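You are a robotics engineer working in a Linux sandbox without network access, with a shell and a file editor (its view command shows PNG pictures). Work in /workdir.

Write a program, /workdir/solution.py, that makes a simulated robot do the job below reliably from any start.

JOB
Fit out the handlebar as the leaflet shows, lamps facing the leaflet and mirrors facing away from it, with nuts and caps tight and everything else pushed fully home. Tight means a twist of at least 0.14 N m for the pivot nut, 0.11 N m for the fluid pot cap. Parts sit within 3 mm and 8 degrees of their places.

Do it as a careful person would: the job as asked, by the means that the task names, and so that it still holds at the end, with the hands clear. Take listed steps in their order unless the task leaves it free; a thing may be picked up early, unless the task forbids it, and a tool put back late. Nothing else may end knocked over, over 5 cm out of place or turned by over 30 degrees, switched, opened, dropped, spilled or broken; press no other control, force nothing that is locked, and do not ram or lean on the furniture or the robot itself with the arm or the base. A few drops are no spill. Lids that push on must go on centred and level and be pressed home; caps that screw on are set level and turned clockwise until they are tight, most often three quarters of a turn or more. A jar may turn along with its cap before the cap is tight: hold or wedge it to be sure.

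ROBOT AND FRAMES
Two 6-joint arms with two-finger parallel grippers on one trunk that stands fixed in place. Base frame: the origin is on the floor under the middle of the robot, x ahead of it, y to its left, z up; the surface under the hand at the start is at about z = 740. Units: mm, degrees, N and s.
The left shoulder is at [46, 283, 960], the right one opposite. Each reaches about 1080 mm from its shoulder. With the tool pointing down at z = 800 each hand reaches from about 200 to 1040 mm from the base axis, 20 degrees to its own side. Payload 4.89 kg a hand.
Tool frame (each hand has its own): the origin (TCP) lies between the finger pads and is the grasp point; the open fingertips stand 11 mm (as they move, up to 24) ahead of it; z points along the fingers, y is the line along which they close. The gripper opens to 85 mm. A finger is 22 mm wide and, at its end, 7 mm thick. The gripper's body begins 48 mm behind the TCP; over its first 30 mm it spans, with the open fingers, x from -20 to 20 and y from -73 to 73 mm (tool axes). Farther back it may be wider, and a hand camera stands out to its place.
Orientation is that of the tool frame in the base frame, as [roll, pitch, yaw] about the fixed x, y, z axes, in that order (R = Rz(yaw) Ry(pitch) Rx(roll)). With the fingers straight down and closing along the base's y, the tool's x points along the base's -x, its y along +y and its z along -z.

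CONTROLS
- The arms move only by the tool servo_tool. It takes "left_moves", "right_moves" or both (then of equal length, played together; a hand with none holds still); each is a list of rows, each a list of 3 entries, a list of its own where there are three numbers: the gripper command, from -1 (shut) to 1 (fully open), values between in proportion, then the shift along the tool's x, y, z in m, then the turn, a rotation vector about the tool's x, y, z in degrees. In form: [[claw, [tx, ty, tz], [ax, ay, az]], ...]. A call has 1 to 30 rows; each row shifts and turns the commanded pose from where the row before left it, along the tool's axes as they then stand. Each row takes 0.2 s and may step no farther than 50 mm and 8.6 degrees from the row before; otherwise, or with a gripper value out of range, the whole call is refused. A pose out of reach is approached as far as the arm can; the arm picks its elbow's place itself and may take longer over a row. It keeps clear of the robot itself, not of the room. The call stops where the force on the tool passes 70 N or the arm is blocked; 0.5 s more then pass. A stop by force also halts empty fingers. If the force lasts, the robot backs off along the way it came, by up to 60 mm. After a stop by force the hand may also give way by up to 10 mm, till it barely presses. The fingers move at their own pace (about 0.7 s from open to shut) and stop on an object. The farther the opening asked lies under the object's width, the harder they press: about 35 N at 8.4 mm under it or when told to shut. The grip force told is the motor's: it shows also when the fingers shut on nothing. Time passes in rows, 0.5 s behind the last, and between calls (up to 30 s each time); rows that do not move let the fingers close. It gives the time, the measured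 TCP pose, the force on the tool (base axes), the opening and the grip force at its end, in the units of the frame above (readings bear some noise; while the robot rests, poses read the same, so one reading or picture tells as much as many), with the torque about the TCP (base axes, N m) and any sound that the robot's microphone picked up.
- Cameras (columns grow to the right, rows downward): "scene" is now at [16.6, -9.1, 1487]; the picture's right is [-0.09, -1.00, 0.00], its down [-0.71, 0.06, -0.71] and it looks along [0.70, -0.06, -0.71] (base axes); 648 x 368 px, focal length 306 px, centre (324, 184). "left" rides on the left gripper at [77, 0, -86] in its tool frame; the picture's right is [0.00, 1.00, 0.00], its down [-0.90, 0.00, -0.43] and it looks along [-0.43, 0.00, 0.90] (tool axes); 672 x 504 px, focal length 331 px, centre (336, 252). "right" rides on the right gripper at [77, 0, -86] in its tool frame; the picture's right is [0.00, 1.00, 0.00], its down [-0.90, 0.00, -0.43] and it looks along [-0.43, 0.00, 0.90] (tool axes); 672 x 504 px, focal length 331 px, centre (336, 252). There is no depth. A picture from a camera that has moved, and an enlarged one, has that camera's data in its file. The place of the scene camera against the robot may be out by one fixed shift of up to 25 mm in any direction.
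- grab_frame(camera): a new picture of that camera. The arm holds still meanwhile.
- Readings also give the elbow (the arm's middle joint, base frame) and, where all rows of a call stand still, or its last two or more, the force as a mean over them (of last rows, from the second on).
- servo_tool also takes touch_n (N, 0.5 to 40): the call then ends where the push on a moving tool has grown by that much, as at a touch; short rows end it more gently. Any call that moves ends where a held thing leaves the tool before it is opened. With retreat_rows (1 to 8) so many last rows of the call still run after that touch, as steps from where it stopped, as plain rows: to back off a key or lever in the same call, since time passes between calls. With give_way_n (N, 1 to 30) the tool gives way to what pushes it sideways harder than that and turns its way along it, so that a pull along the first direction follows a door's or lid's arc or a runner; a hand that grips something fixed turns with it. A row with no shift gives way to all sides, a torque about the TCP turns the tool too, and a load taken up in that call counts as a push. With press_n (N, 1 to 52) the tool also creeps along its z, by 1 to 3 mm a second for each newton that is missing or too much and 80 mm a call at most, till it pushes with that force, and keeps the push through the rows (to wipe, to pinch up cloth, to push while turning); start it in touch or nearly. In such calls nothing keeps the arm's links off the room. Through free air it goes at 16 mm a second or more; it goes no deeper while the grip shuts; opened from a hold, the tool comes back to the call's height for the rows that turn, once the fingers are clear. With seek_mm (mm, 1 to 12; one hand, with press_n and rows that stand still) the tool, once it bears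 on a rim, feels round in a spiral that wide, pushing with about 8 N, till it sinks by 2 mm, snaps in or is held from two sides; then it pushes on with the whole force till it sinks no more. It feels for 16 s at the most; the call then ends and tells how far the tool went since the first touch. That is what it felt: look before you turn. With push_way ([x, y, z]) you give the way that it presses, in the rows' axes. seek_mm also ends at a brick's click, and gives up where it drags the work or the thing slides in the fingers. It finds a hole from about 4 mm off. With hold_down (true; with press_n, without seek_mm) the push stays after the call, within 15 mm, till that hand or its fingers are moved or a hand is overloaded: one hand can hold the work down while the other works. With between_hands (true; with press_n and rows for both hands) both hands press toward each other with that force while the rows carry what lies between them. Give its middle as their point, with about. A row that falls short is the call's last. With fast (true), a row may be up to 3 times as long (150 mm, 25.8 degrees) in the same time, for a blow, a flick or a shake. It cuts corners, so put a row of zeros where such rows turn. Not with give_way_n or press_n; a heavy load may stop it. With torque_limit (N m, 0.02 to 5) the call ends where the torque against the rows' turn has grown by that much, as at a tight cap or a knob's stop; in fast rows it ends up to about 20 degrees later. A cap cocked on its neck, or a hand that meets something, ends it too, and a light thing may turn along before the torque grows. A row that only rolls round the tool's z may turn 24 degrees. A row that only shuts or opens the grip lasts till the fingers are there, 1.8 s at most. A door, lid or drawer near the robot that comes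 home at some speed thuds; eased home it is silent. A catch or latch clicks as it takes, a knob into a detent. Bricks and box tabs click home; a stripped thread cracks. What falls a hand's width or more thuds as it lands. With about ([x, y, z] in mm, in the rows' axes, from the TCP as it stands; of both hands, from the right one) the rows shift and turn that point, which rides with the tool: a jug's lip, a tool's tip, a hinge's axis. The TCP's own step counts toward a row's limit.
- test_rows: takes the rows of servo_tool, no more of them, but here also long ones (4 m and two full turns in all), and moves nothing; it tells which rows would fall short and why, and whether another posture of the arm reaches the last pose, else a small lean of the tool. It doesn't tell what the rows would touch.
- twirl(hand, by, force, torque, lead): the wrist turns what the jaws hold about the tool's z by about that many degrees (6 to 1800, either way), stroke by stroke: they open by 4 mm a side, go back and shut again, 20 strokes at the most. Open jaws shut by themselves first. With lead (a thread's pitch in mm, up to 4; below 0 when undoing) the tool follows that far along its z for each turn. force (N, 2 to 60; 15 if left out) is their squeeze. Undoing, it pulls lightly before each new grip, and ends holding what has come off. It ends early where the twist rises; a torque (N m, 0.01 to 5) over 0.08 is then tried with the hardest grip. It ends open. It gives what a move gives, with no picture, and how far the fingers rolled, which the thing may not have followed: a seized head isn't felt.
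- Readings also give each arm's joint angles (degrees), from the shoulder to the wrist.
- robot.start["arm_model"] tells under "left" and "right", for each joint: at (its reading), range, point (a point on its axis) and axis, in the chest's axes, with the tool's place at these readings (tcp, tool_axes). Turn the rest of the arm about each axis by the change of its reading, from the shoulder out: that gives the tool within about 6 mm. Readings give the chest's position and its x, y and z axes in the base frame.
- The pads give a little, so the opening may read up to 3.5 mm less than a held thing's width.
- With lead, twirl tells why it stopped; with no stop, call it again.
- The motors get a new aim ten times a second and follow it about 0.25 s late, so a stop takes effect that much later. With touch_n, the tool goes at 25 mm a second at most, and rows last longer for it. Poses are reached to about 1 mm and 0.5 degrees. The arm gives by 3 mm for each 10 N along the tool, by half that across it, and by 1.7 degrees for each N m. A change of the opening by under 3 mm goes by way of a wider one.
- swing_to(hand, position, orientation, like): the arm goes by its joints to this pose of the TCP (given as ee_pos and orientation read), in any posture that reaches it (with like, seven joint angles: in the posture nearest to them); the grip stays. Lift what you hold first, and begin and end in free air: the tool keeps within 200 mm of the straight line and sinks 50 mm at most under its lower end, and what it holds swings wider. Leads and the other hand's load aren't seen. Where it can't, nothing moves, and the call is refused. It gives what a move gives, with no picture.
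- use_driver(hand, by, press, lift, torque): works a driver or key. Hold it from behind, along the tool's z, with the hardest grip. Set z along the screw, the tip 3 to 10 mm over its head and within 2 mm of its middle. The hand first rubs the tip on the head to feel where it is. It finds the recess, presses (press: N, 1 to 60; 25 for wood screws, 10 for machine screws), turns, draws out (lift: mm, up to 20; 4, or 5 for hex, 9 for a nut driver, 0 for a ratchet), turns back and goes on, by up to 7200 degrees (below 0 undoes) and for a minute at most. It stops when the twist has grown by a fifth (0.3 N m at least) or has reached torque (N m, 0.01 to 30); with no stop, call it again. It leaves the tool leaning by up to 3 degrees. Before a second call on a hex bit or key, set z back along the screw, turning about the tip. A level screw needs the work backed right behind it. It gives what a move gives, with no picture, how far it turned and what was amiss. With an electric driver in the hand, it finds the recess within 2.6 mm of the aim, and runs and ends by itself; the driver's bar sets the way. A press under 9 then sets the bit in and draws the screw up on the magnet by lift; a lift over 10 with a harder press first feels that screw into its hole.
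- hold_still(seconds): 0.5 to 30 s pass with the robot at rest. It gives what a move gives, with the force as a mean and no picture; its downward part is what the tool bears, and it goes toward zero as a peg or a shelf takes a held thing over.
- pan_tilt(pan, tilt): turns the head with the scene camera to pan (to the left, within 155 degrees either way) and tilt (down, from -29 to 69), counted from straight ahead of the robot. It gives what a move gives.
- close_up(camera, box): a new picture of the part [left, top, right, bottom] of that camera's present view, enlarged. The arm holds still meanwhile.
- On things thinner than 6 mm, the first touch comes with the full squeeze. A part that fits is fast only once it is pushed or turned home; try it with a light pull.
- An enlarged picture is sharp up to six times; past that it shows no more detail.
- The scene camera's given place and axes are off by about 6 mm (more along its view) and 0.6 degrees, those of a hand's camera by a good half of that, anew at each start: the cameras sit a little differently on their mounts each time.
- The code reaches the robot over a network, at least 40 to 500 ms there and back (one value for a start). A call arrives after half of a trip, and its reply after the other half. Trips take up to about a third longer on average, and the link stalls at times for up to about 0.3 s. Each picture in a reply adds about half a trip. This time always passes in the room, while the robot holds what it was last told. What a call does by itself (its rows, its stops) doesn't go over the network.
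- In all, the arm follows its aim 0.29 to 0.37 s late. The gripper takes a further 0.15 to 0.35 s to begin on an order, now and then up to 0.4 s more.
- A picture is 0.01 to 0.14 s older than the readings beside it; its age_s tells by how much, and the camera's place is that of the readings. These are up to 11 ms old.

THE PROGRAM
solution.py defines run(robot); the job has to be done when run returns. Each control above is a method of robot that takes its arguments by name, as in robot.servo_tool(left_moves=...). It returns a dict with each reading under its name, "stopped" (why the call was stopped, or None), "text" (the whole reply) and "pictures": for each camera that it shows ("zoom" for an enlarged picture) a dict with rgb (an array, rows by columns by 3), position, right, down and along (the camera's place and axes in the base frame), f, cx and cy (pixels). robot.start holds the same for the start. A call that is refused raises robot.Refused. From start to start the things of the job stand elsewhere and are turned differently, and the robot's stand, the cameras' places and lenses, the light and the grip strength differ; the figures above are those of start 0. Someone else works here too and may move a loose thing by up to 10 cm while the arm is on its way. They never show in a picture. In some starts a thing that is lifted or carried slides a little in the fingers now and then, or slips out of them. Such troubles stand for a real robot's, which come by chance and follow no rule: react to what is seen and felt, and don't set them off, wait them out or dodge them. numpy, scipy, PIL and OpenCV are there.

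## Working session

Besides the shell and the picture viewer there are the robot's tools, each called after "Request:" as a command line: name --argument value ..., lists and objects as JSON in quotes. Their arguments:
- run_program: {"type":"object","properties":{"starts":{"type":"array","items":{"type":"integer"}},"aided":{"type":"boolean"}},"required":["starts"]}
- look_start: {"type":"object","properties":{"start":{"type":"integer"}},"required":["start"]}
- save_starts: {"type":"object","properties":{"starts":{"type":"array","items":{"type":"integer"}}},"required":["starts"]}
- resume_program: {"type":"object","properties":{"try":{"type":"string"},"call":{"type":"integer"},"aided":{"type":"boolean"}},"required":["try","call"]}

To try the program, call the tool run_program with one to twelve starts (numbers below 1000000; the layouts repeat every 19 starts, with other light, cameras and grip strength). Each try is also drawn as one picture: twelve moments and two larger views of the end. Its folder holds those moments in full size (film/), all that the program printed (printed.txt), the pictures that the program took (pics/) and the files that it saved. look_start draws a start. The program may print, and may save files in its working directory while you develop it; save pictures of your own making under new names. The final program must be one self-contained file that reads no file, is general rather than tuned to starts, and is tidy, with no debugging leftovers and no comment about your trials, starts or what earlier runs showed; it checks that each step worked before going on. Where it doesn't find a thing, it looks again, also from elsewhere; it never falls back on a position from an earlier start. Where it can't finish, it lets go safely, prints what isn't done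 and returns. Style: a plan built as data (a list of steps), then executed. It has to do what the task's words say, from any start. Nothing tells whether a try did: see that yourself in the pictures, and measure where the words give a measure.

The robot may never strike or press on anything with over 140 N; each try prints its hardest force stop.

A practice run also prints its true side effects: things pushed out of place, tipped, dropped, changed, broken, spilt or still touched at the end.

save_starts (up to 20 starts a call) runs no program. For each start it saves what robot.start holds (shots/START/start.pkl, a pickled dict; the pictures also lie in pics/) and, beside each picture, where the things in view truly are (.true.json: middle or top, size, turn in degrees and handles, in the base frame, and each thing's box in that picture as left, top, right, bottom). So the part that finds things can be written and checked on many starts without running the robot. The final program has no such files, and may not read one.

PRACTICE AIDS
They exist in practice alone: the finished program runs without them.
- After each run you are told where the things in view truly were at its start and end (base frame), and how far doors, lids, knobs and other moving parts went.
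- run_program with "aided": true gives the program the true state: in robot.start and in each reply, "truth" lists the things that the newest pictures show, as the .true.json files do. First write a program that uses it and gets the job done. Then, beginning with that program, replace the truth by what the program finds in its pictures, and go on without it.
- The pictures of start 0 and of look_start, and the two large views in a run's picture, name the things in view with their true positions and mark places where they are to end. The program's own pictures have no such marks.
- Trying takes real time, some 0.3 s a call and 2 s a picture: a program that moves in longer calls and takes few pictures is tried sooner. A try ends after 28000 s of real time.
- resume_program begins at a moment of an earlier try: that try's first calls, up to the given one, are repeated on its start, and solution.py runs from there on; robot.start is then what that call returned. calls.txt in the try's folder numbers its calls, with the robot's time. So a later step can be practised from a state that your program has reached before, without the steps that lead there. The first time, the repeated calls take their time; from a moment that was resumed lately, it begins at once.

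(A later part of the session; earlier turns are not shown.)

Request:
run_program --starts '[210,211,212,213,214,215,216,217,218,219]' --aided false

```text
start 210: the program ran to its end; ended at 1745 s after 459 calls; force stops 0; side effects: none; picture: runs/033_start210/film.png
truly, at the start (base frame, mm): ribbed grip middle [579.0, 258.0, 764.0], turned -180.0 degrees; brake lever middle [660.0, 148.0, 755.0], turned 90.0 degrees; ribbed grip middle [579.0, -338.0, 764.0], turned 0.0 degrees; brake lever middle [646.0, -231.0, 755.0], turned -95.0 degrees; bar-end weight middle [580.0, 376.0, 764.0], turned -180.0 degrees; yellow-button switch pod middle [578.0, 120.0, 764.0], turned -168.0 degrees; bar-end weight middle [580.0, -456.0, 764.0], turned 0.0 degrees; red-button switch pod middle [553.0, -218.0, 766.0], turned -8.0 degrees; handlebar mirror middle [846.0, 340.0, 836.0], turned -90.0 degrees; pivot nut middle [629.0, -38.0, 750.0], turned -102.0 degrees; fluid pot cap middle [639.0, 28.0, 747.0], turned -125.0 degrees; indicator lamp middle [659.0, 388.0, 770.0], turned -90.0 degrees; handlebar mirror middle [846.0, -420.0, 836.0], turned -90.0 degrees; pivot nut middle [534.0, -82.0, 750.0], turned -95.0 degrees; fluid pot cap middle [539.0, -20.0, 747.0], turned -106.0 degrees; indicator lamp middle [659.0, -468.0, 770.0], turned -90.0 degrees
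truly, at the end (base frame, mm): ribbed grip middle [740.0, 200.0, 839.0], turned -180.0 degrees; brake lever middle [799.0, 161.0, 840.0], turned 92.0 degrees; ribbed grip middle [740.0, -280.0, 839.0], turned 0.0 degrees; brake lever middle [800.0, -240.0, 840.0], turned -91.0 degrees; bar-end weight middle [740.0, 264.0, 840.0], turned -180.0 degrees; yellow-button switch pod middle [738.0, 126.0, 842.0], turned -180.0 degrees; bar-end weight middle [740.0, -344.0, 840.0], turned 0.0 degrees; red-button switch pod middle [739.0, -206.0, 844.0], turned 0.0 degrees; handlebar mirror middle [741.0, 88.0, 945.0], turned -90.0 degrees; pivot nut middle [796.0, 88.0, 856.0], turned 173.0 degrees; fluid pot cap middle [740.0, 40.0, 875.0], turned -117.0 degrees; indicator lamp middle [799.0, 32.0, 850.0], turned -90.0 degrees; handlebar mirror middle [741.0, -168.0, 945.0], turned -90.0 degrees; pivot nut middle [796.0, -168.0, 856.0], turned -120.0 degrees; fluid pot cap middle [740.0, -120.0, 875.0], turned -130.0 degrees; indicator lamp middle [799.0, -112.0, 850.0], turned -90.0 degrees
right switch pod: stopped in row 8 (right hand): the held thing left the tool; the commanded pose is now the measured one
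The handlebar is fitted out.

start 211: the program ran to its end; ended at 1649 s after 402 calls; force stops 0; side effects: none; picture: runs/033_start211/film.png
truly, at the start (base frame, mm): ribbed grip middle [579.0, 258.0, 764.0], turned 180.0 degrees; brake lever middle [660.0, 148.0, 755.0], turned 90.0 degrees; ribbed grip middle [579.0, -338.0, 764.0], turned 0.0 degrees; brake lever middle [651.0, -228.0, 755.0], turned -94.0 degrees; bar-end weight middle [580.0, 376.0, 764.0], turned -180.0 degrees; yellow-button switch pod middle [545.0, 136.0, 764.0], turned -179.0 degrees; bar-end weight middle [580.0, -456.0, 764.0], turned 0.0 degrees; red-button switch pod middle [550.0, -195.0, 766.0], turned -10.0 degrees; handlebar mirror middle [846.0, 340.0, 836.0], turned -90.0 degrees; pivot nut middle [532.0, -36.0, 750.0], turned -75.0 degrees; fluid pot cap middle [586.0, 10.0, 747.0], turned -91.0 degrees; indicator lamp middle [659.0, 388.0, 770.0], turned -90.0 degrees; handlebar mirror middle [846.0, -420.0, 836.0], turned -90.0 degrees; pivot nut middle [625.0, -72.0, 750.0], turned -74.0 degrees; fluid pot cap middle [563.0, -104.0, 747.0], turned -90.0 degrees; indicator lamp middle [659.0, -468.0, 770.0], turned -90.0 degrees
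truly, at the end (base frame, mm): ribbed grip middle [740.0, 201.0, 839.0], turned -180.0 degrees; brake lever middle [799.0, 161.0, 840.0], turned 92.0 degrees; ribbed grip middle [740.0, -280.0, 839.0], turned -180.0 degrees; brake lever middle [800.0, -241.0, 840.0], turned -91.0 degrees; bar-end weight middle [740.0, 264.0, 840.0], turned 180.0 degrees; yellow-button switch pod middle [738.0, 126.0, 842.0], turned 180.0 degrees; bar-end weight middle [740.0, -344.0, 840.0], turned 0.0 degrees; red-button switch pod middle [739.0, -206.0, 844.0], turned 0.0 degrees; handlebar mirror middle [741.0, 88.0, 945.0], turned -90.0 degrees; pivot nut middle [796.0, -168.0, 856.0], turned -145.0 degrees; fluid pot cap middle [740.0, 40.0, 875.0], turned -85.0 degrees; indicator lamp middle [799.0, 32.0, 850.0], turned -90.0 degrees; handlebar mirror middle [741.0, -168.0, 945.0], turned -89.0 degrees; fluid pot cap middle [740.0, -120.0, 875.0], turned -85.0 degrees; indicator lamp middle [799.0, -112.0, 850.0], turned -90.0 degrees; blue key middle [688.0, -40.0, 837.0], turned -90.0 degrees
right grip: it is not between the fingers
The handlebar is fitted out.

start 212: the program ran to its end; ended at 1693 s after 440 calls; force stops 0; side effects: none; picture: runs/033_start212/film.png
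truly, at the start (base frame, mm): ribbed grip middle [579.0, 258.0, 764.0], turned 180.0 degrees; brake lever middle [660.0, 148.0, 755.0], turned 90.0 degrees; ribbed grip middle [579.0, -338.0, 764.0], turned 0.0 degrees; brake lever middle [651.0, -228.0, 755.0], turned -94.0 degrees; bar-end weight middle [580.0, 376.0, 764.0], turned -180.0 degrees; yellow-button switch pod middle [566.0, 124.0, 764.0], turned 176.0 degrees; bar-end weight middle [580.0, -456.0, 764.0], turned 0.0 degrees; red-button switch pod middle [553.0, -200.0, 766.0], turned -6.0 degrees; handlebar mirror middle [846.0, 340.0, 836.0], turned -90.0 degrees; pivot nut middle [572.0, 61.0, 750.0], turned -105.0 degrees; fluid pot cap middle [575.0, 13.0, 747.0], turned -96.0 degrees; indicator lamp middle [659.0, 388.0, 770.0], turned -90.0 degrees; handlebar mirror middle [846.0, -420.0, 836.0], turned -90.0 degrees; pivot nut middle [650.0, -45.0, 750.0], turned -79.0 degrees; fluid pot cap middle [585.0, -94.0, 747.0], turned -100.0 degrees; indicator lamp middle [659.0, -468.0, 770.0], turned -90.0 degrees
truly, at the end (base frame, mm): ribbed grip middle [740.0, 200.0, 839.0], turned -180.0 degrees; brake lever middle [800.0, 161.0, 840.0], turned 91.0 degrees; ribbed grip middle [740.0, -280.0, 839.0], turned 0.0 degrees; brake lever middle [800.0, -241.0, 840.0], turned -91.0 degrees; bar-end weight middle [740.0, 264.0, 840.0], turned 180.0 degrees; yellow-button switch pod middle [738.0, 126.0, 842.0], turned -180.0 degrees; bar-end weight middle [740.0, -344.0, 840.0], turned 0.0 degrees; red-button switch pod middle [738.0, -206.0, 844.0], turned 0.0 degrees; handlebar mirror middle [741.0, 88.0, 945.0], turned -90.0 degrees; fluid pot cap middle [740.0, 40.0, 875.0], turned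 -98.0 degrees; indicator lamp middle [799.0, 32.0, 850.0], turned -90.0 degrees; handlebar mirror middle [741.0, -168.0, 945.0], turned -90.0 degrees; pivot nut middle [796.0, -168.0, 856.0], turned -31.0 degrees; fluid pot cap middle [740.0, -120.0, 875.0], turned -93.0 degrees; indicator lamp middle [799.0, -112.0, 850.0], turned -90.0 degrees; blue key middle [688.0, -40.0, 837.0], turned -90.0 degrees
right switch pod: stopped in row 9 (right hand): the held thing left the tool; the commanded pose is now the measured one
left nut: it is not fully home
display: stopped in row 8 (right hand): the held thing left the tool; the commanded pose is now the measured one
The handlebar is fitted out.

start 213: the program ran to its end; ended at 1427 s after 378 calls; force stops 0; side effects: none; picture: runs/033_start213/film.png
truly, at the start (base frame, mm): ribbed grip middle [579.0, 258.0, 764.0], turned 180.0 degrees; brake lever middle [660.0, 148.0, 755.0], turned 90.0 degrees; ribbed grip middle [579.0, -338.0, 764.0], turned 0.0 degrees; brake lever middle [652.0, -228.0, 755.0], turned -92.0 degrees; bar-end weight middle [580.0, 376.0, 764.0], turned -180.0 degrees; yellow-button switch pod middle [580.0, 147.0, 764.0], turned -167.0 degrees; bar-end weight middle [580.0, -456.0, 764.0], turned 0.0 degrees; red-button switch pod middle [545.0, -201.0, 766.0], turned -4.0 degrees; handlebar mirror middle [846.0, 340.0, 836.0], turned -90.0 degrees; pivot nut middle [653.0, -64.0, 750.0], turned -107.0 degrees; fluid pot cap middle [560.0, 12.0, 747.0], turned -65.0 degrees; indicator lamp middle [659.0, 388.0, 770.0], turned -90.0 degrees; handlebar mirror middle [846.0, -420.0, 836.0], turned -90.0 degrees; pivot nut middle [595.0, -155.0, 750.0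], turned -100.0 degrees; fluid pot cap middle [549.0, -136.0, 747.0], turned -81.0 degrees; indicator lamp middle [659.0, -468.0, 770.0], turned -90.0 degrees
truly, at the end (base frame, mm): ribbed grip middle [740.0, 200.0, 839.0], turned 180.0 degrees; brake lever middle [799.0, 161.0, 840.0], turned 92.0 degrees; ribbed grip middle [740.0, -280.0, 839.0], turned 0.0 degrees; brake lever middle [800.0, -241.0, 840.0], turned -91.0 degrees; bar-end weight middle [740.0, 264.0, 840.0], turned 180.0 degrees; yellow-button switch pod middle [738.0, 126.0, 842.0], turned -180.0 degrees; bar-end weight middle [740.0, -344.0, 840.0], turned 0.0 degrees; red-button switch pod middle [738.0, -206.0, 844.0], turned 0.0 degrees; handlebar mirror middle [741.0, 88.0, 945.0], turned -90.0 degrees; fluid pot cap middle [740.0, 40.0, 875.0], turned -62.0 degrees; indicator lamp middle [799.0, 32.0, 850.0], turned -90.0 degrees; handlebar mirror middle [741.0, -168.0, 945.0], turned -90.0 degrees; pivot nut middle [796.0, -168.0, 856.0], turned -118.0 degrees; fluid pot cap middle [740.0, -120.0, 875.0], turned -75.0 degrees; indicator lamp middle [799.0, -112.0, 850.0], turned -90.0 degrees; blue key middle [688.0, -40.0, 837.0], turned -90.0 degrees
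The handlebar is fitted out.

start 214: the program ran to its end; ended at 1424 s after 380 calls; force stops 0; side effects: none; picture: runs/033_start214/film.png
truly, at the start (base frame, mm): ribbed grip middle [579.0, 258.0, 764.0], turned 180.0 degrees; brake lever middle [660.0, 148.0, 755.0], turned 90.0 degrees; ribbed grip middle [579.0, -338.0, 764.0], turned 0.0 degrees; brake lever middle [653.0, -228.0, 755.0], turned -97.0 degrees; bar-end weight middle [580.0, 376.0, 764.0], turned -180.0 degrees; yellow-button switch pod middle [556.0, 114.0, 764.0], turned 150.0 degrees; bar-end weight middle [580.0, -456.0, 764.0], turned 0.0 degrees; red-button switch pod middle [562.0, -208.0, 766.0], turned 7.0 degrees; handlebar mirror middle [846.0, 340.0, 836.0], turned -90.0 degrees; pivot nut middle [650.0, 13.0, 750.0], turned -57.0 degrees; fluid pot cap middle [545.0, 12.0, 747.0], turned -67.0 degrees; indicator lamp middle [659.0, 388.0, 770.0], turned -90.0 degrees; handlebar mirror middle [846.0, -420.0, 836.0], turned -90.0 degrees; pivot nut middle [533.0, -162.0, 750.0], turned -76.0 degrees; fluid pot cap middle [644.0, -100.0, 747.0], turned -56.0 degrees; indicator lamp middle [659.0, -468.0, 770.0], turned -90.0 degrees
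truly, at the end (base frame, mm): ribbed grip middle [740.0, 200.0, 839.0], turned 180.0 degrees; brake lever middle [799.0, 161.0, 840.0], turned 92.0 degrees; ribbed grip middle [740.0, -280.0, 839.0], turned 0.0 degrees; brake lever middle [800.0, -241.0, 840.0], turned -92.0 degrees; bar-end weight middle [740.0, 264.0, 840.0], turned 180.0 degrees; yellow-button switch pod middle [738.0, 126.0, 842.0], turned -180.0 degrees; bar-end weight middle [740.0, -344.0, 840.0], turned 0.0 degrees; red-button switch pod middle [738.0, -206.0, 844.0], turned 0.0 degrees; handlebar mirror middle [741.0, 88.0, 945.0], turned -90.0 degrees; fluid pot cap middle [740.0, 40.0, 875.0], turned -62.0 degrees; indicator lamp middle [799.0, 32.0, 850.0], turned -90.0 degrees; handlebar mirror middle [741.0, -168.0, 945.0], turned -90.0 degrees; pivot nut middle [796.0, -168.0, 856.0], turned -114.0 degrees; fluid pot cap middle [740.0, -120.0, 875.0], turned -48.0 degrees; indicator lamp middle [799.0, -112.0, 850.0], turned -89.0 degrees; blue key middle [688.0, -40.0, 837.0], turned -90.0 degrees
The handlebar is fitted out.

start 215: the program ran to its end; ended at 1445 s after 374 calls; force stops 0; side effects: none; picture: runs/033_start215/film.png
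truly, at the start (base frame, mm): ribbed grip middle [579.0, 258.0, 764.0], turned 180.0 degrees; brake lever middle [660.0, 148.0, 755.0], turned 90.0 degrees; ribbed grip middle [579.0, -338.0, 764.0], turned 0.0 degrees; brake lever middle [651.0, -228.0, 755.0], turned -94.0 degrees; bar-end weight middle [580.0, 376.0, 764.0], turned -180.0 degrees; yellow-button switch pod middle [584.0, 117.0, 764.0], turned -153.0 degrees; bar-end weight middle [580.0, -456.0, 764.0], turned 0.0 degrees; red-button switch pod middle [560.0, -222.0, 766.0], turned 5.0 degrees; handlebar mirror middle [846.0, 340.0, 836.0], turned -90.0 degrees; pivot nut middle [647.0, -3.0, 750.0], turned -98.0 degrees; fluid pot cap middle [575.0, 42.0, 747.0], turned -113.0 degrees; indicator lamp middle [659.0, 388.0, 770.0], turned -90.0 degrees; handlebar mirror middle [846.0, -420.0, 836.0], turned -90.0 degrees; pivot nut middle [550.0, -165.0, 750.0], turned -120.0 degrees; fluid pot cap middle [558.0, -118.0, 747.0], turned -91.0 degrees; indicator lamp middle [659.0, -468.0, 770.0], turned -90.0 degrees
truly, at the end (base frame, mm): ribbed grip middle [740.0, 201.0, 839.0], turned 180.0 degrees; brake lever middle [800.0, 161.0, 840.0], turned 92.0 degrees; ribbed grip middle [740.0, -280.0, 839.0], turned 0.0 degrees; brake lever middle [800.0, -241.0, 840.0], turned -91.0 degrees; bar-end weight middle [740.0, 264.0, 840.0], turned 180.0 degrees; yellow-button switch pod middle [738.0, 126.0, 842.0], turned 180.0 degrees; bar-end weight middle [740.0, -344.0, 840.0], turned 0.0 degrees; red-button switch pod middle [738.0, -206.0, 844.0], turned 0.0 degrees; handlebar mirror middle [741.0, 88.0, 945.0], turned -90.0 degrees; fluid pot cap middle [740.0, 40.0, 875.0], turned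 -111.0 degrees; indicator lamp middle [799.0, 32.0, 850.0], turned -90.0 degrees; handlebar mirror middle [741.0, -168.0, 945.0], turned -89.0 degrees; pivot nut middle [796.0, -168.0, 856.0], turned -143.0 degrees; fluid pot cap middle [740.0, -120.0, 875.0], turned -85.0 degrees; indicator lamp middle [799.0, -112.0, 850.0], turned -90.0 degrees; blue key middle [688.0, -40.0, 837.0], turned -90.0 degrees
The handlebar is fitted out.

start 216: the program ran to its end; ended at 1609 s after 406 calls; force stops 0; side effects: none; picture: runs/033_start216/film.png
truly, at the start (base frame, mm): ribbed grip middle [579.0, 258.0, 764.0], turned 180.0 degrees; brake lever middle [660.0, 148.0, 755.0], turned 90.0 degrees; ribbed grip middle [579.0, -338.0, 764.0], turned 0.0 degrees; brake lever middle [651.0, -228.0, 755.0], turned -94.0 degrees; bar-end weight middle [580.0, 376.0, 764.0], turned -180.0 degrees; yellow-button switch pod middle [564.0, 115.0, 764.0], turned 163.0 degrees; bar-end weight middle [580.0, -456.0, 764.0], turned 0.0 degrees; red-button switch pod middle [552.0, -212.0, 766.0], turned 9.0 degrees; handlebar mirror middle [846.0, 340.0, 836.0], turned -90.0 degrees; pivot nut middle [638.0, 21.0, 750.0], turned -117.0 degrees; fluid pot cap middle [640.0, -79.0, 747.0], turned -78.0 degrees; indicator lamp middle [659.0, 388.0, 770.0], turned -90.0 degrees; handlebar mirror middle [846.0, -420.0, 836.0], turned -90.0 degrees; pivot nut middle [554.0, -151.0, 750.0], turned -120.0 degrees; fluid pot cap middle [641.0, -30.0, 747.0], turned -90.0 degrees; indicator lamp middle [659.0, -468.0, 770.0], turned -90.0 degrees
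truly, at the end (base frame, mm): ribbed grip middle [740.0, 200.0, 839.0], turned -180.0 degrees; brake lever middle [799.0, 161.0, 840.0], turned 92.0 degrees; ribbed grip middle [740.0, -280.0, 839.0], turned 0.0 degrees; brake lever middle [801.0, -241.0, 840.0], turned -90.0 degrees; bar-end weight middle [740.0, 264.0, 840.0], turned 180.0 degrees; yellow-button switch pod middle [738.0, 126.0, 842.0], turned 180.0 degrees; bar-end weight middle [740.0, -344.0, 840.0], turned 0.0 degrees; red-button switch pod middle [739.0, -206.0, 844.0], turned 0.0 degrees; handlebar mirror middle [741.0, 88.0, 945.0], turned -90.0 degrees; fluid pot cap middle [740.0, -120.0, 875.0], turned -39.0 degrees; indicator lamp middle [799.0, 32.0, 850.0], turned -90.0 degrees; handlebar mirror middle [741.0, -168.0, 945.0], turned -90.0 degrees; pivot nut middle [796.0, -168.0, 856.0], turned -146.0 degrees; fluid pot cap middle [740.0, 40.0, 875.0], turned -175.0 degrees; indicator lamp middle [799.0, -112.0, 850.0], turned -90.0 degrees; blue key middle [688.0, -40.0, 837.0], turned -90.0 degrees
right switch pod: the hand met something on the way to it
The handlebar is fitted out.

start 217: the program ran to its end; ended at 1407 s after 392 calls; force stops 0; side effects: none; picture: runs/033_start217/film.png
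truly, at the start (base frame, mm): ribbed grip middle [579.0, 258.0, 764.0], turned 180.0 degrees; brake lever middle [660.0, 148.0, 755.0], turned 90.0 degrees; ribbed grip middle [579.0, -338.0, 764.0], turned 0.0 degrees; brake lever middle [651.0, -228.0, 755.0], turned -94.0 degrees; bar-end weight middle [580.0, 376.0, 764.0], turned -180.0 degrees; yellow-button switch pod middle [638.0, 8.0, 764.0], turned 179.0 degrees; bar-end weight middle [580.0, -456.0, 764.0], turned 0.0 degrees; red-button switch pod middle [565.0, -202.0, 766.0], turned -10.0 degrees; handlebar mirror middle [846.0, 340.0, 836.0], turned -90.0 degrees; pivot nut middle [544.0, 88.0, 750.0], turned -63.0 degrees; fluid pot cap middle [554.0, 22.0, 747.0], turned -87.0 degrees; indicator lamp middle [659.0, 388.0, 770.0], turned -90.0 degrees; handlebar mirror middle [846.0, -420.0, 836.0], turned -90.0 degrees; pivot nut middle [651.0, -52.0, 750.0], turned -90.0 degrees; fluid pot cap middle [642.0, -102.0, 747.0], turned -70.0 degrees; indicator lamp middle [659.0, -468.0, 770.0], turned -90.0 degrees
truly, at the end (base frame, mm): ribbed grip middle [740.0, 200.0, 839.0], turned -180.0 degrees; brake lever middle [799.0, 161.0, 840.0], turned 92.0 degrees; ribbed grip middle [740.0, -280.0, 839.0], turned 0.0 degrees; brake lever middle [800.0, -241.0, 840.0], turned -91.0 degrees; bar-end weight middle [740.0, 264.0, 840.0], turned 180.0 degrees; yellow-button switch pod middle [738.0, 126.0, 842.0], turned -180.0 degrees; bar-end weight middle [740.0, -344.0, 840.0], turned 0.0 degrees; red-button switch pod middle [739.0, -206.0, 844.0], turned 0.0 degrees; handlebar mirror middle [741.0, 88.0, 945.0], turned -90.0 degrees; fluid pot cap middle [740.0, 40.0, 875.0], turned -127.0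 degrees; indicator lamp middle [799.0, 32.0, 850.0], turned -90.0 degrees; handlebar mirror middle [741.0, -168.0, 945.0], turned -90.0 degrees; pivot nut middle [796.0, -168.0, 856.0], turned -36.0 degrees; fluid pot cap middle [740.0, -120.0, 875.0], turned -70.0 degrees; indicator lamp middle [799.0, -112.0, 850.0], turned -90.0 degrees; blue key middle [688.0, -40.0, 837.0], turned -90.0 degrees
The handlebar is fitted out.

start 218: the program ran to its end; ended at 1400 s after 391 calls; force stops 0; side effects: none; picture: runs/033_start218/film.png
truly, at the start (base frame, mm): ribbed grip middle [579.0, 258.0, 764.0], turned 180.0 degrees; brake lever middle [658.0, 147.0, 755.0], turned 90.0 degrees; ribbed grip middle [579.0, -338.0, 764.0], turned 0.0 degrees; brake lever middle [651.0, -228.0, 755.0], turned -94.0 degrees; bar-end weight middle [580.0, 376.0, 764.0], turned -180.0 degrees; yellow-button switch pod middle [549.0, 134.0, 764.0], turned 177.0 degrees; bar-end weight middle [580.0, -456.0, 764.0], turned 0.0 degrees; red-button switch pod middle [580.0, -231.0, 766.0], turned -8.0 degrees; handlebar mirror middle [846.0, 340.0, 836.0], turned -90.0 degrees; pivot nut middle [533.0, -10.0, 750.0], turned -112.0 degrees; fluid pot cap middle [571.0, 55.0, 747.0], turned -63.0 degrees; indicator lamp middle [659.0, 388.0, 770.0], turned -90.0 degrees; handlebar mirror middle [846.0, -420.0, 836.0], turned -90.0 degrees; pivot nut middle [544.0, -152.0, 750.0], turned -77.0 degrees; fluid pot cap middle [642.0, -107.0, 747.0], turned -68.0 degrees; indicator lamp middle [659.0, -468.0, 770.0], turned -90.0 degrees
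truly, at the end (base frame, mm): ribbed grip middle [740.0, 201.0, 839.0], turned -180.0 degrees; brake lever middle [800.0, 161.0, 840.0], turned 92.0 degrees; ribbed grip middle [740.0, -280.0, 839.0], turned 0.0 degrees; brake lever middle [800.0, -241.0, 840.0], turned -92.0 degrees; bar-end weight middle [740.0, 264.0, 840.0], turned 180.0 degrees; yellow-button switch pod middle [738.0, 126.0, 842.0], turned 180.0 degrees; bar-end weight middle [740.0, -344.0, 840.0], turned 0.0 degrees; red-button switch pod middle [738.0, -206.0, 844.0], turned 0.0 degrees; handlebar mirror middle [741.0, 88.0, 945.0], turned -91.0 degrees; pivot nut middle [796.0, -168.0, 856.0], turned -124.0 degrees; fluid pot cap middle [740.0, 40.0, 875.0], turned -52.0 degrees; indicator lamp middle [799.0, 32.0, 850.0], turned -90.0 degrees; handlebar mirror middle [741.0, -168.0, 945.0], turned -89.0 degrees; fluid pot cap middle [740.0, -120.0, 875.0], turned -78.0 degrees; indicator lamp middle [799.0, -112.0, 850.0], turned -90.0 degrees; blue key middle [688.0, -40.0, 837.0], turned -90.0 degrees
The handlebar is fitted out.

start 219: the program ran to its end; ended at 3644 s after 637 calls; force stops 0; side effects: none; picture: runs/033_start219/film.png
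truly, at the start (base frame, mm): ribbed grip middle [579.0, 258.0, 764.0], turned 180.0 degrees; brake lever middle [660.0, 148.0, 755.0], turned 90.0 degrees; ribbed grip middle [579.0, -338.0, 764.0], turned 0.0 degrees; brake lever middle [630.0, -237.0, 748.0], turned -90.0 degrees; bar-end weight middle [580.0, 376.0, 764.0], turned -180.0 degrees; yellow-button switch pod middle [542.0, 116.0, 764.0], turned 178.0 degrees; bar-end weight middle [580.0, -456.0, 764.0], turned 0.0 degrees; red-button switch pod middle [564.0, -201.0, 766.0], turned -7.0 degrees; handlebar mirror middle [846.0, 340.0, 836.0], turned -90.0 degrees; pivot nut middle [604.0, 59.0, 750.0], turned -109.0 degrees; fluid pot cap middle [638.0, -17.0, 747.0], turned -83.0 degrees; indicator lamp middle [659.0, 388.0, 770.0], turned -90.0 degrees; handlebar mirror middle [846.0, -420.0, 836.0], turned -90.0 degrees; pivot nut middle [645.0, -102.0, 750.0], turned -86.0 degrees; fluid pot cap middle [549.0, -114.0, 747.0], turned -76.0 degrees; indicator lamp middle [659.0, -468.0, 770.0], turned -90.0 degrees
truly, at the end (base frame, mm): ribbed grip middle [740.0, 200.0, 839.0], turned -180.0 degrees; brake lever middle [800.0, 161.0, 840.0], turned 91.0 degrees; ribbed grip middle [740.0, -280.0, 839.0], turned 0.0 degrees; brake lever middle [801.0, -241.0, 840.0], turned -91.0 degrees; bar-end weight middle [740.0, 264.0, 840.0], turned -180.0 degrees; yellow-button switch pod middle [738.0, 126.0, 842.0], turned 180.0 degrees; bar-end weight middle [740.0, -344.0, 840.0], turned 0.0 degrees; red-button switch pod middle [738.0, -206.0, 844.0], turned 0.0 degrees; handlebar mirror middle [741.0, 88.0, 945.0], turned -91.0 degrees; fluid pot cap middle [740.0, 40.0, 875.0], turned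 -143.0 degrees; indicator lamp middle [799.0, 32.0, 850.0], turned -90.0 degrees; handlebar mirror middle [741.0, -168.0, 945.0], turned -91.0 degrees; pivot nut middle [796.0, -168.0, 856.0], turned -100.0 degrees; fluid pot cap middle [740.0, -120.0, 875.0], turned -69.0 degrees; indicator lamp middle [799.0, -112.0, 850.0], turned -90.0 degrees; blue key middle [688.0, -40.0, 837.0], turned -90.0 degrees
right switch pod: it is not between the fingers
right lever: it has shifted in the fingers
right nut: it does not come tight
right nut: it has jammed on its thread
right nut: stopped in row 3 (right hand): the held thing left the tool; the commanded pose is now the measured one
right nut: stopped in row 3 (right hand): the held thing left the tool; the commanded pose is now the measured one
right nut: stopped in row 3 (right hand): the held thing left the tool; the commanded pose is now the measured one
left nut: it is not fully home
left nut: it has jammed on its thread
left nut: it stops 11 mm short of its home
left nut: stopped in row 3 (left hand): the held thing left the tool; the commanded pose is now the measured one
left nut: stopped in row 3 (left hand): the held thing left the tool; the commanded pose is now the measured one
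left nut: it does not come tight
left nut: it does not come tight
The handlebar is fitted out.
```

```bash
cd /workdir && ls runs/033_start211 runs/033_start211/film && cat src/d_parts.py src/c_models.py
```

```text
runs/033_start211:
calls.txt
film
film.png
pics
printed.txt
solution.py

runs/033_start211/film:
00_0s.png
01_40s.png
02_98s.png
03_157s.png
04_236s.png
05_335s.png
06_480s.png
07_700s.png
08_995s.png
09_1207s.png
10_1422s.png
11_1649s.png

DOWN = np.diag([-1.0, 1.0, -1.0])  # the tool with its fingers down and its camera toward the robot
TABLE = -100.0  # the height of the table top in the bar's frame
BAR = bar_solids()
LEAFLET = [Solid([(x, y, z) for x, z in ((135, -80), (235, 170), (400, 170), (400, -80)) for y in (-270, 270)])]
HOVER = 15  # the gap between a part and its first touch when it is lined up


def outward(side):
    """The tool with its fingers down, closing across the bar, and its camera toward that side."""
    return turn(Z, -90 * side) @ DOWN


@dataclass(eq=False)
class Grasp:
    tool: Pose  # in the part's frame
    width: float
    cost: float  # how far it is from the handiest grasp of its part
    handle: bool = False  # it serves only to move the part or to pass it to the other hand
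    lean: float = 0  # of the open fingers to one side; as they shut, the part rolls into line with them
    rough: bool = False  # it takes the part askew, only to get it out of a tight spot

    @cached_property
    def entry(self):
        """The tool's pose before the fingers shut."""
        tips = Pose((0, 0, finger_reach(self.width) - 5))
        return self.tool @ tips @ Pose(R=turn(X, self.lean)) @ tips.inverse()


def pinches(point, width, bite, tool, cost=0, handle=False):
    """All grasps that close on a point along the given tool's y.

    The fingertips go a bite beyond the point. Except on a thin handle, they may also go less far,
    or take it with a corner only.
    """
    grasps, holds = [], [(0, bite, 0)] + ([] if handle else [(0, bite - 4, 32), (9.5, 1, 80), (-9.5, 1, 80)])
    for pitch, flip, (aside, depth, extra) in itertools.product(range(-165, 181, 15), (0, 180), holds):
        R = tool @ turn(Y, pitch) @ turn(Z, flip)
        grasps.append(Grasp(Pose(point + R @ (aside, 0, depth - finger_reach(width)), R), width,
                            cost + abs(pitch) + flip / 6 + extra, handle))
    return grasps


@dataclass
class Thread:
    pitch: float
    angle: float  # from being set on until tight
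    torque: float  # that counts as tight, in N m
    lift: float  # how high over its home the part stands when it is set on


@dataclass(eq=False)
class Part:
    name: str
    side: int  # 1 if the left hand fits it, -1 if the right one does
    solids: list
    grasps: list
    home: Pose
    way: np.ndarray  # the direction in which it goes on
    run: float  # from its first touch to its home
    height: float  # of its origin over the table as it is laid out
    on_stand: bool = True
    snaps: bool = True
    axis: np.ndarray = None  # about which it looks the same after every step
    step: int = 15
    thread: Thread = None
    pose: Pose = None  # where it was last seen
    lost: bool = False  # it has to be searched for
    fitted: bool = False

    @cached_property
    def points(self):
        points = np.vstack([solid.points for solid in self.solids])
        return points[ConvexHull(points).vertices]

    @cached_property
    def skin(self):
        return np.vstack([solid.skin(10) for solid in self.solids])

    @cached_property
    def middle(self):
        return np.average([solid.points.mean(axis=0) for solid in self.solids], axis=0,
                          weights=[solid.volume for solid in self.solids])

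    @cached_property
    def spins(self):
        """The turns that leave the part looking the same."""
        if self.axis is None:
            return [Pose()]
        return [Pose(R=turn(self.axis, angle)) for angle in range(0, 360, self.step)]

    def depth(self, downs):
        """How high the middle is when the part stands on the table with these directions down."""
        return ((self.points - self.middle) @ np.transpose(downs)).max(axis=0)

    def standing(self, down):
        R = Rotation.align_vectors([-Z], [down])[0].as_matrix()
        return Pose(Z * (TABLE + self.depth(down)) - R @ self.middle, R)

    @cached_property
    def rests(self):
        """The ways in which the part can lie on the table: those from which any small tilt lifts its middle."""
        downs = []
        for down in sorted(ConvexHull(self.points).equations[:, :3], key=self.depth):
            tilted = unit(down + np.vstack([0.15 * BALL, 0.35 * BALL]))
            if (self.depth(tilted) > self.depth(down) - 0.1).all() and all(
                    spin.place(down) @ other < 0.9 for other in downs for spin in self.spins):
                downs.append(down)
        return [self.standing(down) for down in downs]

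    def short(self, pose):
        """How far the part is from its home, along its way."""
        return (self.home.p - pose.p) @ self.way

    def started(self, pose):
        """Whether the part is on its way home, between its hovering place and its seat."""
        short = self.short(pose)
        return -5 < short < self.run + HOVER + 5 and (self.home - short * self.way).apart(pose)[0] < 15

    def seen_near(self, view, pose):
        """Where a view shows the part, which is on its way home: at this pose, farther on or not quite so far."""
        backs = np.arange(-max(self.short(pose), 0), 9, 4)
        poses = [refine([view], self.solids, pose - back * self.way, [4 * self.way, X, Y, Z], 2 * np.eye(3),
                        (4, 3, 2), (0.5, 0.5)) for back in backs]
        return poses[np.argmax([match([view], self.solids, each) for each in poses] - np.minimum(abs(backs), 8) / 130)]

    def fan(self, pose, limit):
        """The pose in all headings up to the limit, in steps fine enough for a search."""
        if len(self.spins) > 2 and abs(pose.R[2] @ self.axis) > 0.95:
            return [pose]
        step = min(np.degrees(5.5 / np.linalg.norm((self.points - self.middle) @ pose.R[:2].T, axis=1).max()), 15)
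        return [Pose(R=turn(Z, step * n)) @ pose for n in range(-round(limit / step), round(limit / step) + 1)]

    def laid_out(self):
        return self.fan(Pose(Z * (TABLE + self.height) - self.middle * (1, 1, 0)), 15 if self.on_stand else 45)

    def propped(self, rest):
        """A long part may also lie with either end on one of the stands."""
        ends = rest.place(self.points)[:, :2]
        way = np.append(unit(max(ends, key=np.linalg.norm)), 0)
        length = np.ptp(ends @ way[:2])
        downs = [unit(way * rise / length - Z) for rise in (22, -22) if length > 140]
        return [self.standing(down @ rest.R) for down in downs]

    @cached_property
    def tumbles(self):
        """Poses in all attitudes, some 20 degrees apart, in which the part touches the table."""
        downs = []
        for n, height in enumerate(np.linspace(-0.99, 0.99, 100)):
            down = turn(Z, 137.5 * n) @ (np.sqrt(1 - height ** 2), 0, height)
            if all(spin.place(down) @ other < 0.98 for other in downs for spin in self.spins):
                downs.append(down)
        return [Pose(R=turn(Z, heading)) @ rest for rest in map(self.standing, downs) for heading in range(0, 360, 20)]

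    def all_fans(self):
        """Every way in which the part may lie, with its middle over the origin, in groups of like poses."""
        return [self.laid_out()] + [self.fan(Pose(R=turn(Z, heading)) @ pose, 45) for rest in self.rests
                                    for pose in [rest] + self.propped(rest) for heading in range(0, 360, 90)]


def catalogue():
    """The first pinches of each part are the usual ones; the others serve when it has fallen over."""
    parts = [
        Part("key", 1, key_solids(), pinches((0, 0, 37), 8, 9, outward(1)) + pinches((0, 0, 36), 24, 6, DOWN, 40),
             Pose((-52, 0, -26)), -Z, 18, 6, axis=Z, step=180),
        Part("display", -1, display_solids(),
             pinches((0, 0, 24), 50, 5, outward(-1)) + pinches((0, 0, 22), 79, 6, DOWN, 40),
             Pose((0, 0, 15.5)), -Z, 12, 6),
        Part("headlamp", 1, headlamp_solids(),
             pinches((1.5, 0, 50), 39, 6, outward(1)) + pinches((10, 0, 50), 50, 6, DOWN, 40),
             Pose((58, 0, -16)), -Z, 14, 6),
    ]
    pods = {1: pod_solids("yellow", (-11.9, 3.6), 26.7), -1: pod_solids("red", (-11, 7.8), 30.1)}
    for word, side in (("left", 1), ("right", -1)):
        tool, out = outward(side), side * Y
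        shaft = [grasp for x, y in ((5.7, 80), (4.5, 110), (7.2, 128)) for roll, width in ((0, 11), (90, 12))
                 for grasp in pinches((x, side * y, 6), width, 3.5, turn(Y, roll) @ tool, handle=True)]
        stalk = [grasp for x, z in ((3, 102), (1.8, 78)) for grasp in pinches((x, 0, z), 7.2, 3.5, DOWN, handle=True)]
        parts += [
            Part(f"{word} switch pod", side, pods[side],
                 pinches((-2, 0, 0), 47.5, 12, tool) + pinches((0, 0, 0), 32, 12, DOWN, 40),
                 Pose(166 * out), -out, 150, 22, on_stand=False),
            Part(f"{word} grip", side, grip_solids(side),
                 [grasp for y in (0, -32, 36) for grasp in pinches(y * out, 32, 11, tool, abs(y))],
                 Pose(240 * out), -out, 118, 24, snaps=False, axis=Y),
            Part(f"{word} weight", side, weight_solids(side), pinches(14 * out, 32, 5, tool),
                 Pose(298 * out), -out, 13, 24, axis=Y),
            Part(f"{word} lever", side, lever_solids(side), pinches((0, 0, 7), 20.8, 6, tool) + shaft,
                 Pose((56, side * 128, -6)), -Z, 21, 9, snaps=False),
            Part(f"{word} nut", side, nut_solids(), pinches((0, 0, 14), 20, 7, tool),
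                 Pose((56, side * 128, 6)), -Z, 9, 0, on_stand=False, snaps=False, axis=Z,
                 thread=Thread(1.0, 2170, 0.14, 6)),
            Part(f"{word} cap", side, cap_solids(), pinches((0, 0, 9), 31.1, 6, tool),
                 Pose((0, side * 80, 28)), -Z, 7, 0, on_stand=False, snaps=False, axis=Z,
                 thread=Thread(1.25, 1060, 0.11, 3.7)),
            Part(f"{word} indicator", side, indicator_solids(),
                 pinches((1, 0, 36), 24, 8, tool) + pinches((-2, 0, 36), 30.6, 6, DOWN, 40),
                 Pose((58, side * 72, -14)), -Z, 12, 6),
            Part(f"{word} mirror", side, mirror_solids(),
                 pinches((-0.4, 0, 28.6), 18, 6, turn(Y, -40) @ DOWN) + pinches((0, 0, 28.6), 18, 6, tool, 40)
                 + stalk, Pose((0, side * 128, 15)), -Z, 14, 6),
        ]
    return {part.name: part for part in parts}

# ---------------------------------------------------------------- the things of the job

def bar_solids():
    solids = [lathed(None, Y, (0, 0, 0), [(-300, 11), (300, 11)]),
              lathed(None, Z, (0, 0, 0), [(-94, 20), (-15, 20)]),
              block(None, (-45, 0), (-9, 9), (-45, -28)),
              block("black", (-18.6, 18.6), (-29.6, 29.6), (-18.4, 8), 2),
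              block("blue", (-54.4, 54.4), (-59.4, 59.4), (-100, -92), 1),
              block("black", (-14, 14), (-22, 22), (8, 27.5)),
              block("black", (47.2, 68.8), (-83.7, 83.7), (-29, -22.7), 1),
              block("black", (15, 52), (-11.6, 11.6), (-29, -22), 1),
              block("black", (48.3, 67.7), (-14.7, 14.7), (-23, -2.4)),
              block(None, (-62.8, -41.2), (-10.8, 10.8), (-34, -8))]
    for side in (1, -1):
        solids += [block("black", (-15.7, 15.7), (side * 62.3, side * 149.2), (-15.3, 12), 2),
                   block("black", (-10.8, 10.8), (side * 118.3, side * 137.8), (10, 28.5)),
                   block("black", (15, 69.7), (side * 114.2, side * 145.7), (-13.2, -6.5), 1),
                   block("black", (42.4, 69.8), (side * 140, side * 157.7), (-13.2, -6.5), 1),
                   block("black", (48.3, 67.7), (side * 63.2, side * 80.8), (-23, -2.4)),
                   lathed("pale", Z, (0, side * 80, 0), [(12, 15), (27.3, 15), (28.3, 14)]),
                   lathed("pale", Z, (0, side * 80, 0), [(26, 9.6), (34.6, 9.6)])]
    return solids


def pod_solids(colour, button_xs, button_top):
    return [lathed("black", Y, (0, 0, 0), [(-16, 7.7), (-15, 8.7), (15, 8.7), (16, 7.7)], flats=(13.3, 13.3)),
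            block(colour, button_xs, (-9.8, 9.8), (21.5, button_top), 1.2),
            block(None, (-25.5, -20), (-9, 9), (-11, 12))]


def grip_solids(side):
    return [lathed("black", side * Y, (0, 0, 0), [(-54, 16.3), (57, 16.3), (58, 15.3)]),
            lathed("black", side * Y, (0, 0, 0), [(-58, 19), (-57, 20), (-54, 20), (-53, 19)])]


def weight_solids(side):
    return [lathed("red", side * Y, (0, 0, 0), [(2, 15.3), (3, 15.8), (18.2, 15.8), (20.5, 12.8), (22.3, 6.6)]),
            lathed("black", side * Y, (0, 0, 0), [(2, 7.8), (-9.5, 7.8), (-10.5, 6.8)])]


def lever_solids(side):
    """The origin lies under the eye; the shaft is given by points (x, y, half width) on its middle line."""
    shaft = [(0, 0, 5.5), (-1.2, 16, 5.9), (-1.2, 30, 5.5), (3.2, 44, 5.5), (6.7, 58, 5.5), (6.3, 72, 5.5),
             (3.7, 105, 5.2), (6.8, 126, 5), (10.6, 148.2, 4.6)]

    def disc(x, y, radius):
        return lathed("steel", Z, (x, side * y, 0), [(0.2, radius), (11.8, radius)])

    def bead(x, y, radius):
        profile = [(6 + way * height, share * radius) for height, share in ((2.3, 1), (4.3, 0.9), (5.6, 0.65))
                   for way in (1, -1)]
        return lathed("steel", Z, (x, side * y, 0), profile).points

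    links = [Solid(np.vstack([bead(*one), bead(*two)]), "steel") for one, two in zip(shaft, shaft[1:])]
    return [disc(0, 0, 10.4), disc(*shaft[-1][:2], 7.7)] + links


def nut_solids():
    return [lathed("yellow", Z, (0, 0, 0), [(5.2, 9), (6.2, 9.9), (19.3, 9.9), (20.3, 8.9)]),
            lathed("yellow", Z, (0, 0, 0), [(0, 6.8), (7, 6.8)])]


def cap_solids():
    return [lathed("black", Z, (0, 0, 0), [(0, 15), (1, 15.6), (12.7, 15.6), (13.7, 14.6)]),
            lathed("hollow", Z, (0, 0, 0), [(-0.2, 10.4), (0, 10.4)])]


def peg(half_x, half_y, top, colour=None):
    """Parts that plug in have their origin at the end of the peg."""
    return block(colour, (-half_x, half_x), (-half_y, half_y), (0, top))


def key_solids():
    return [block("blue", (-3.8, 3.8), (-12, 12), (23.5, 47), 3), peg(2, 4.5, 24)]


def display_solids():
    return [block("black", (-24.4, 24.4), (-39.5, 39.5), (12.2, 31.9), 3.5),
            block("pale", (-11, 21.3), (-35.7, 35.7), (31, 32.2)), peg(5, 12, 13, "black")]


def indicator_solids():
    return [block("black", (-10.3, 2.6), (-15.3, 15.3), (23.1, 47.5), 3),
            block("orange", (1.9, 12.7), (-14.3, 14.3), (24.8, 45.2), 3),
            block("orange", (-6.3, 9.2), (-12.2, 12.2), (44, 48.1), 1), peg(6, 4, 24)]


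def headlamp_solids():
    return [lathed("black", X, (0, 0, 50), [(-18.1, 19.5), (-16.6, 21.5), (15, 24.6)]),
            lathed(None, X, (0, 0, 50), [(16.5, 25.5), (21.2, 25.5)]), peg(5, 9, 27)]


def mirror_solids():
    stalk = [lathed(None, Z, foot, [(0, 3.6), (1, 3.6)]).points for foot in ((0, 0, 40), (4, 0, 122))]
    head = [(-2.4, 22.3), (-1.4, 24.3), (9.7, 24.3), (12.7, 20.3)]
    return [block("black", (-9, 9), (-8.7, 8.7), (14.2, 42), 2), Solid(np.vstack(stalk), "black"),
            lathed("black", X, (0, 0, 149), head, flats=(23.4, 6.4)), peg(6, 4, 15)]
```

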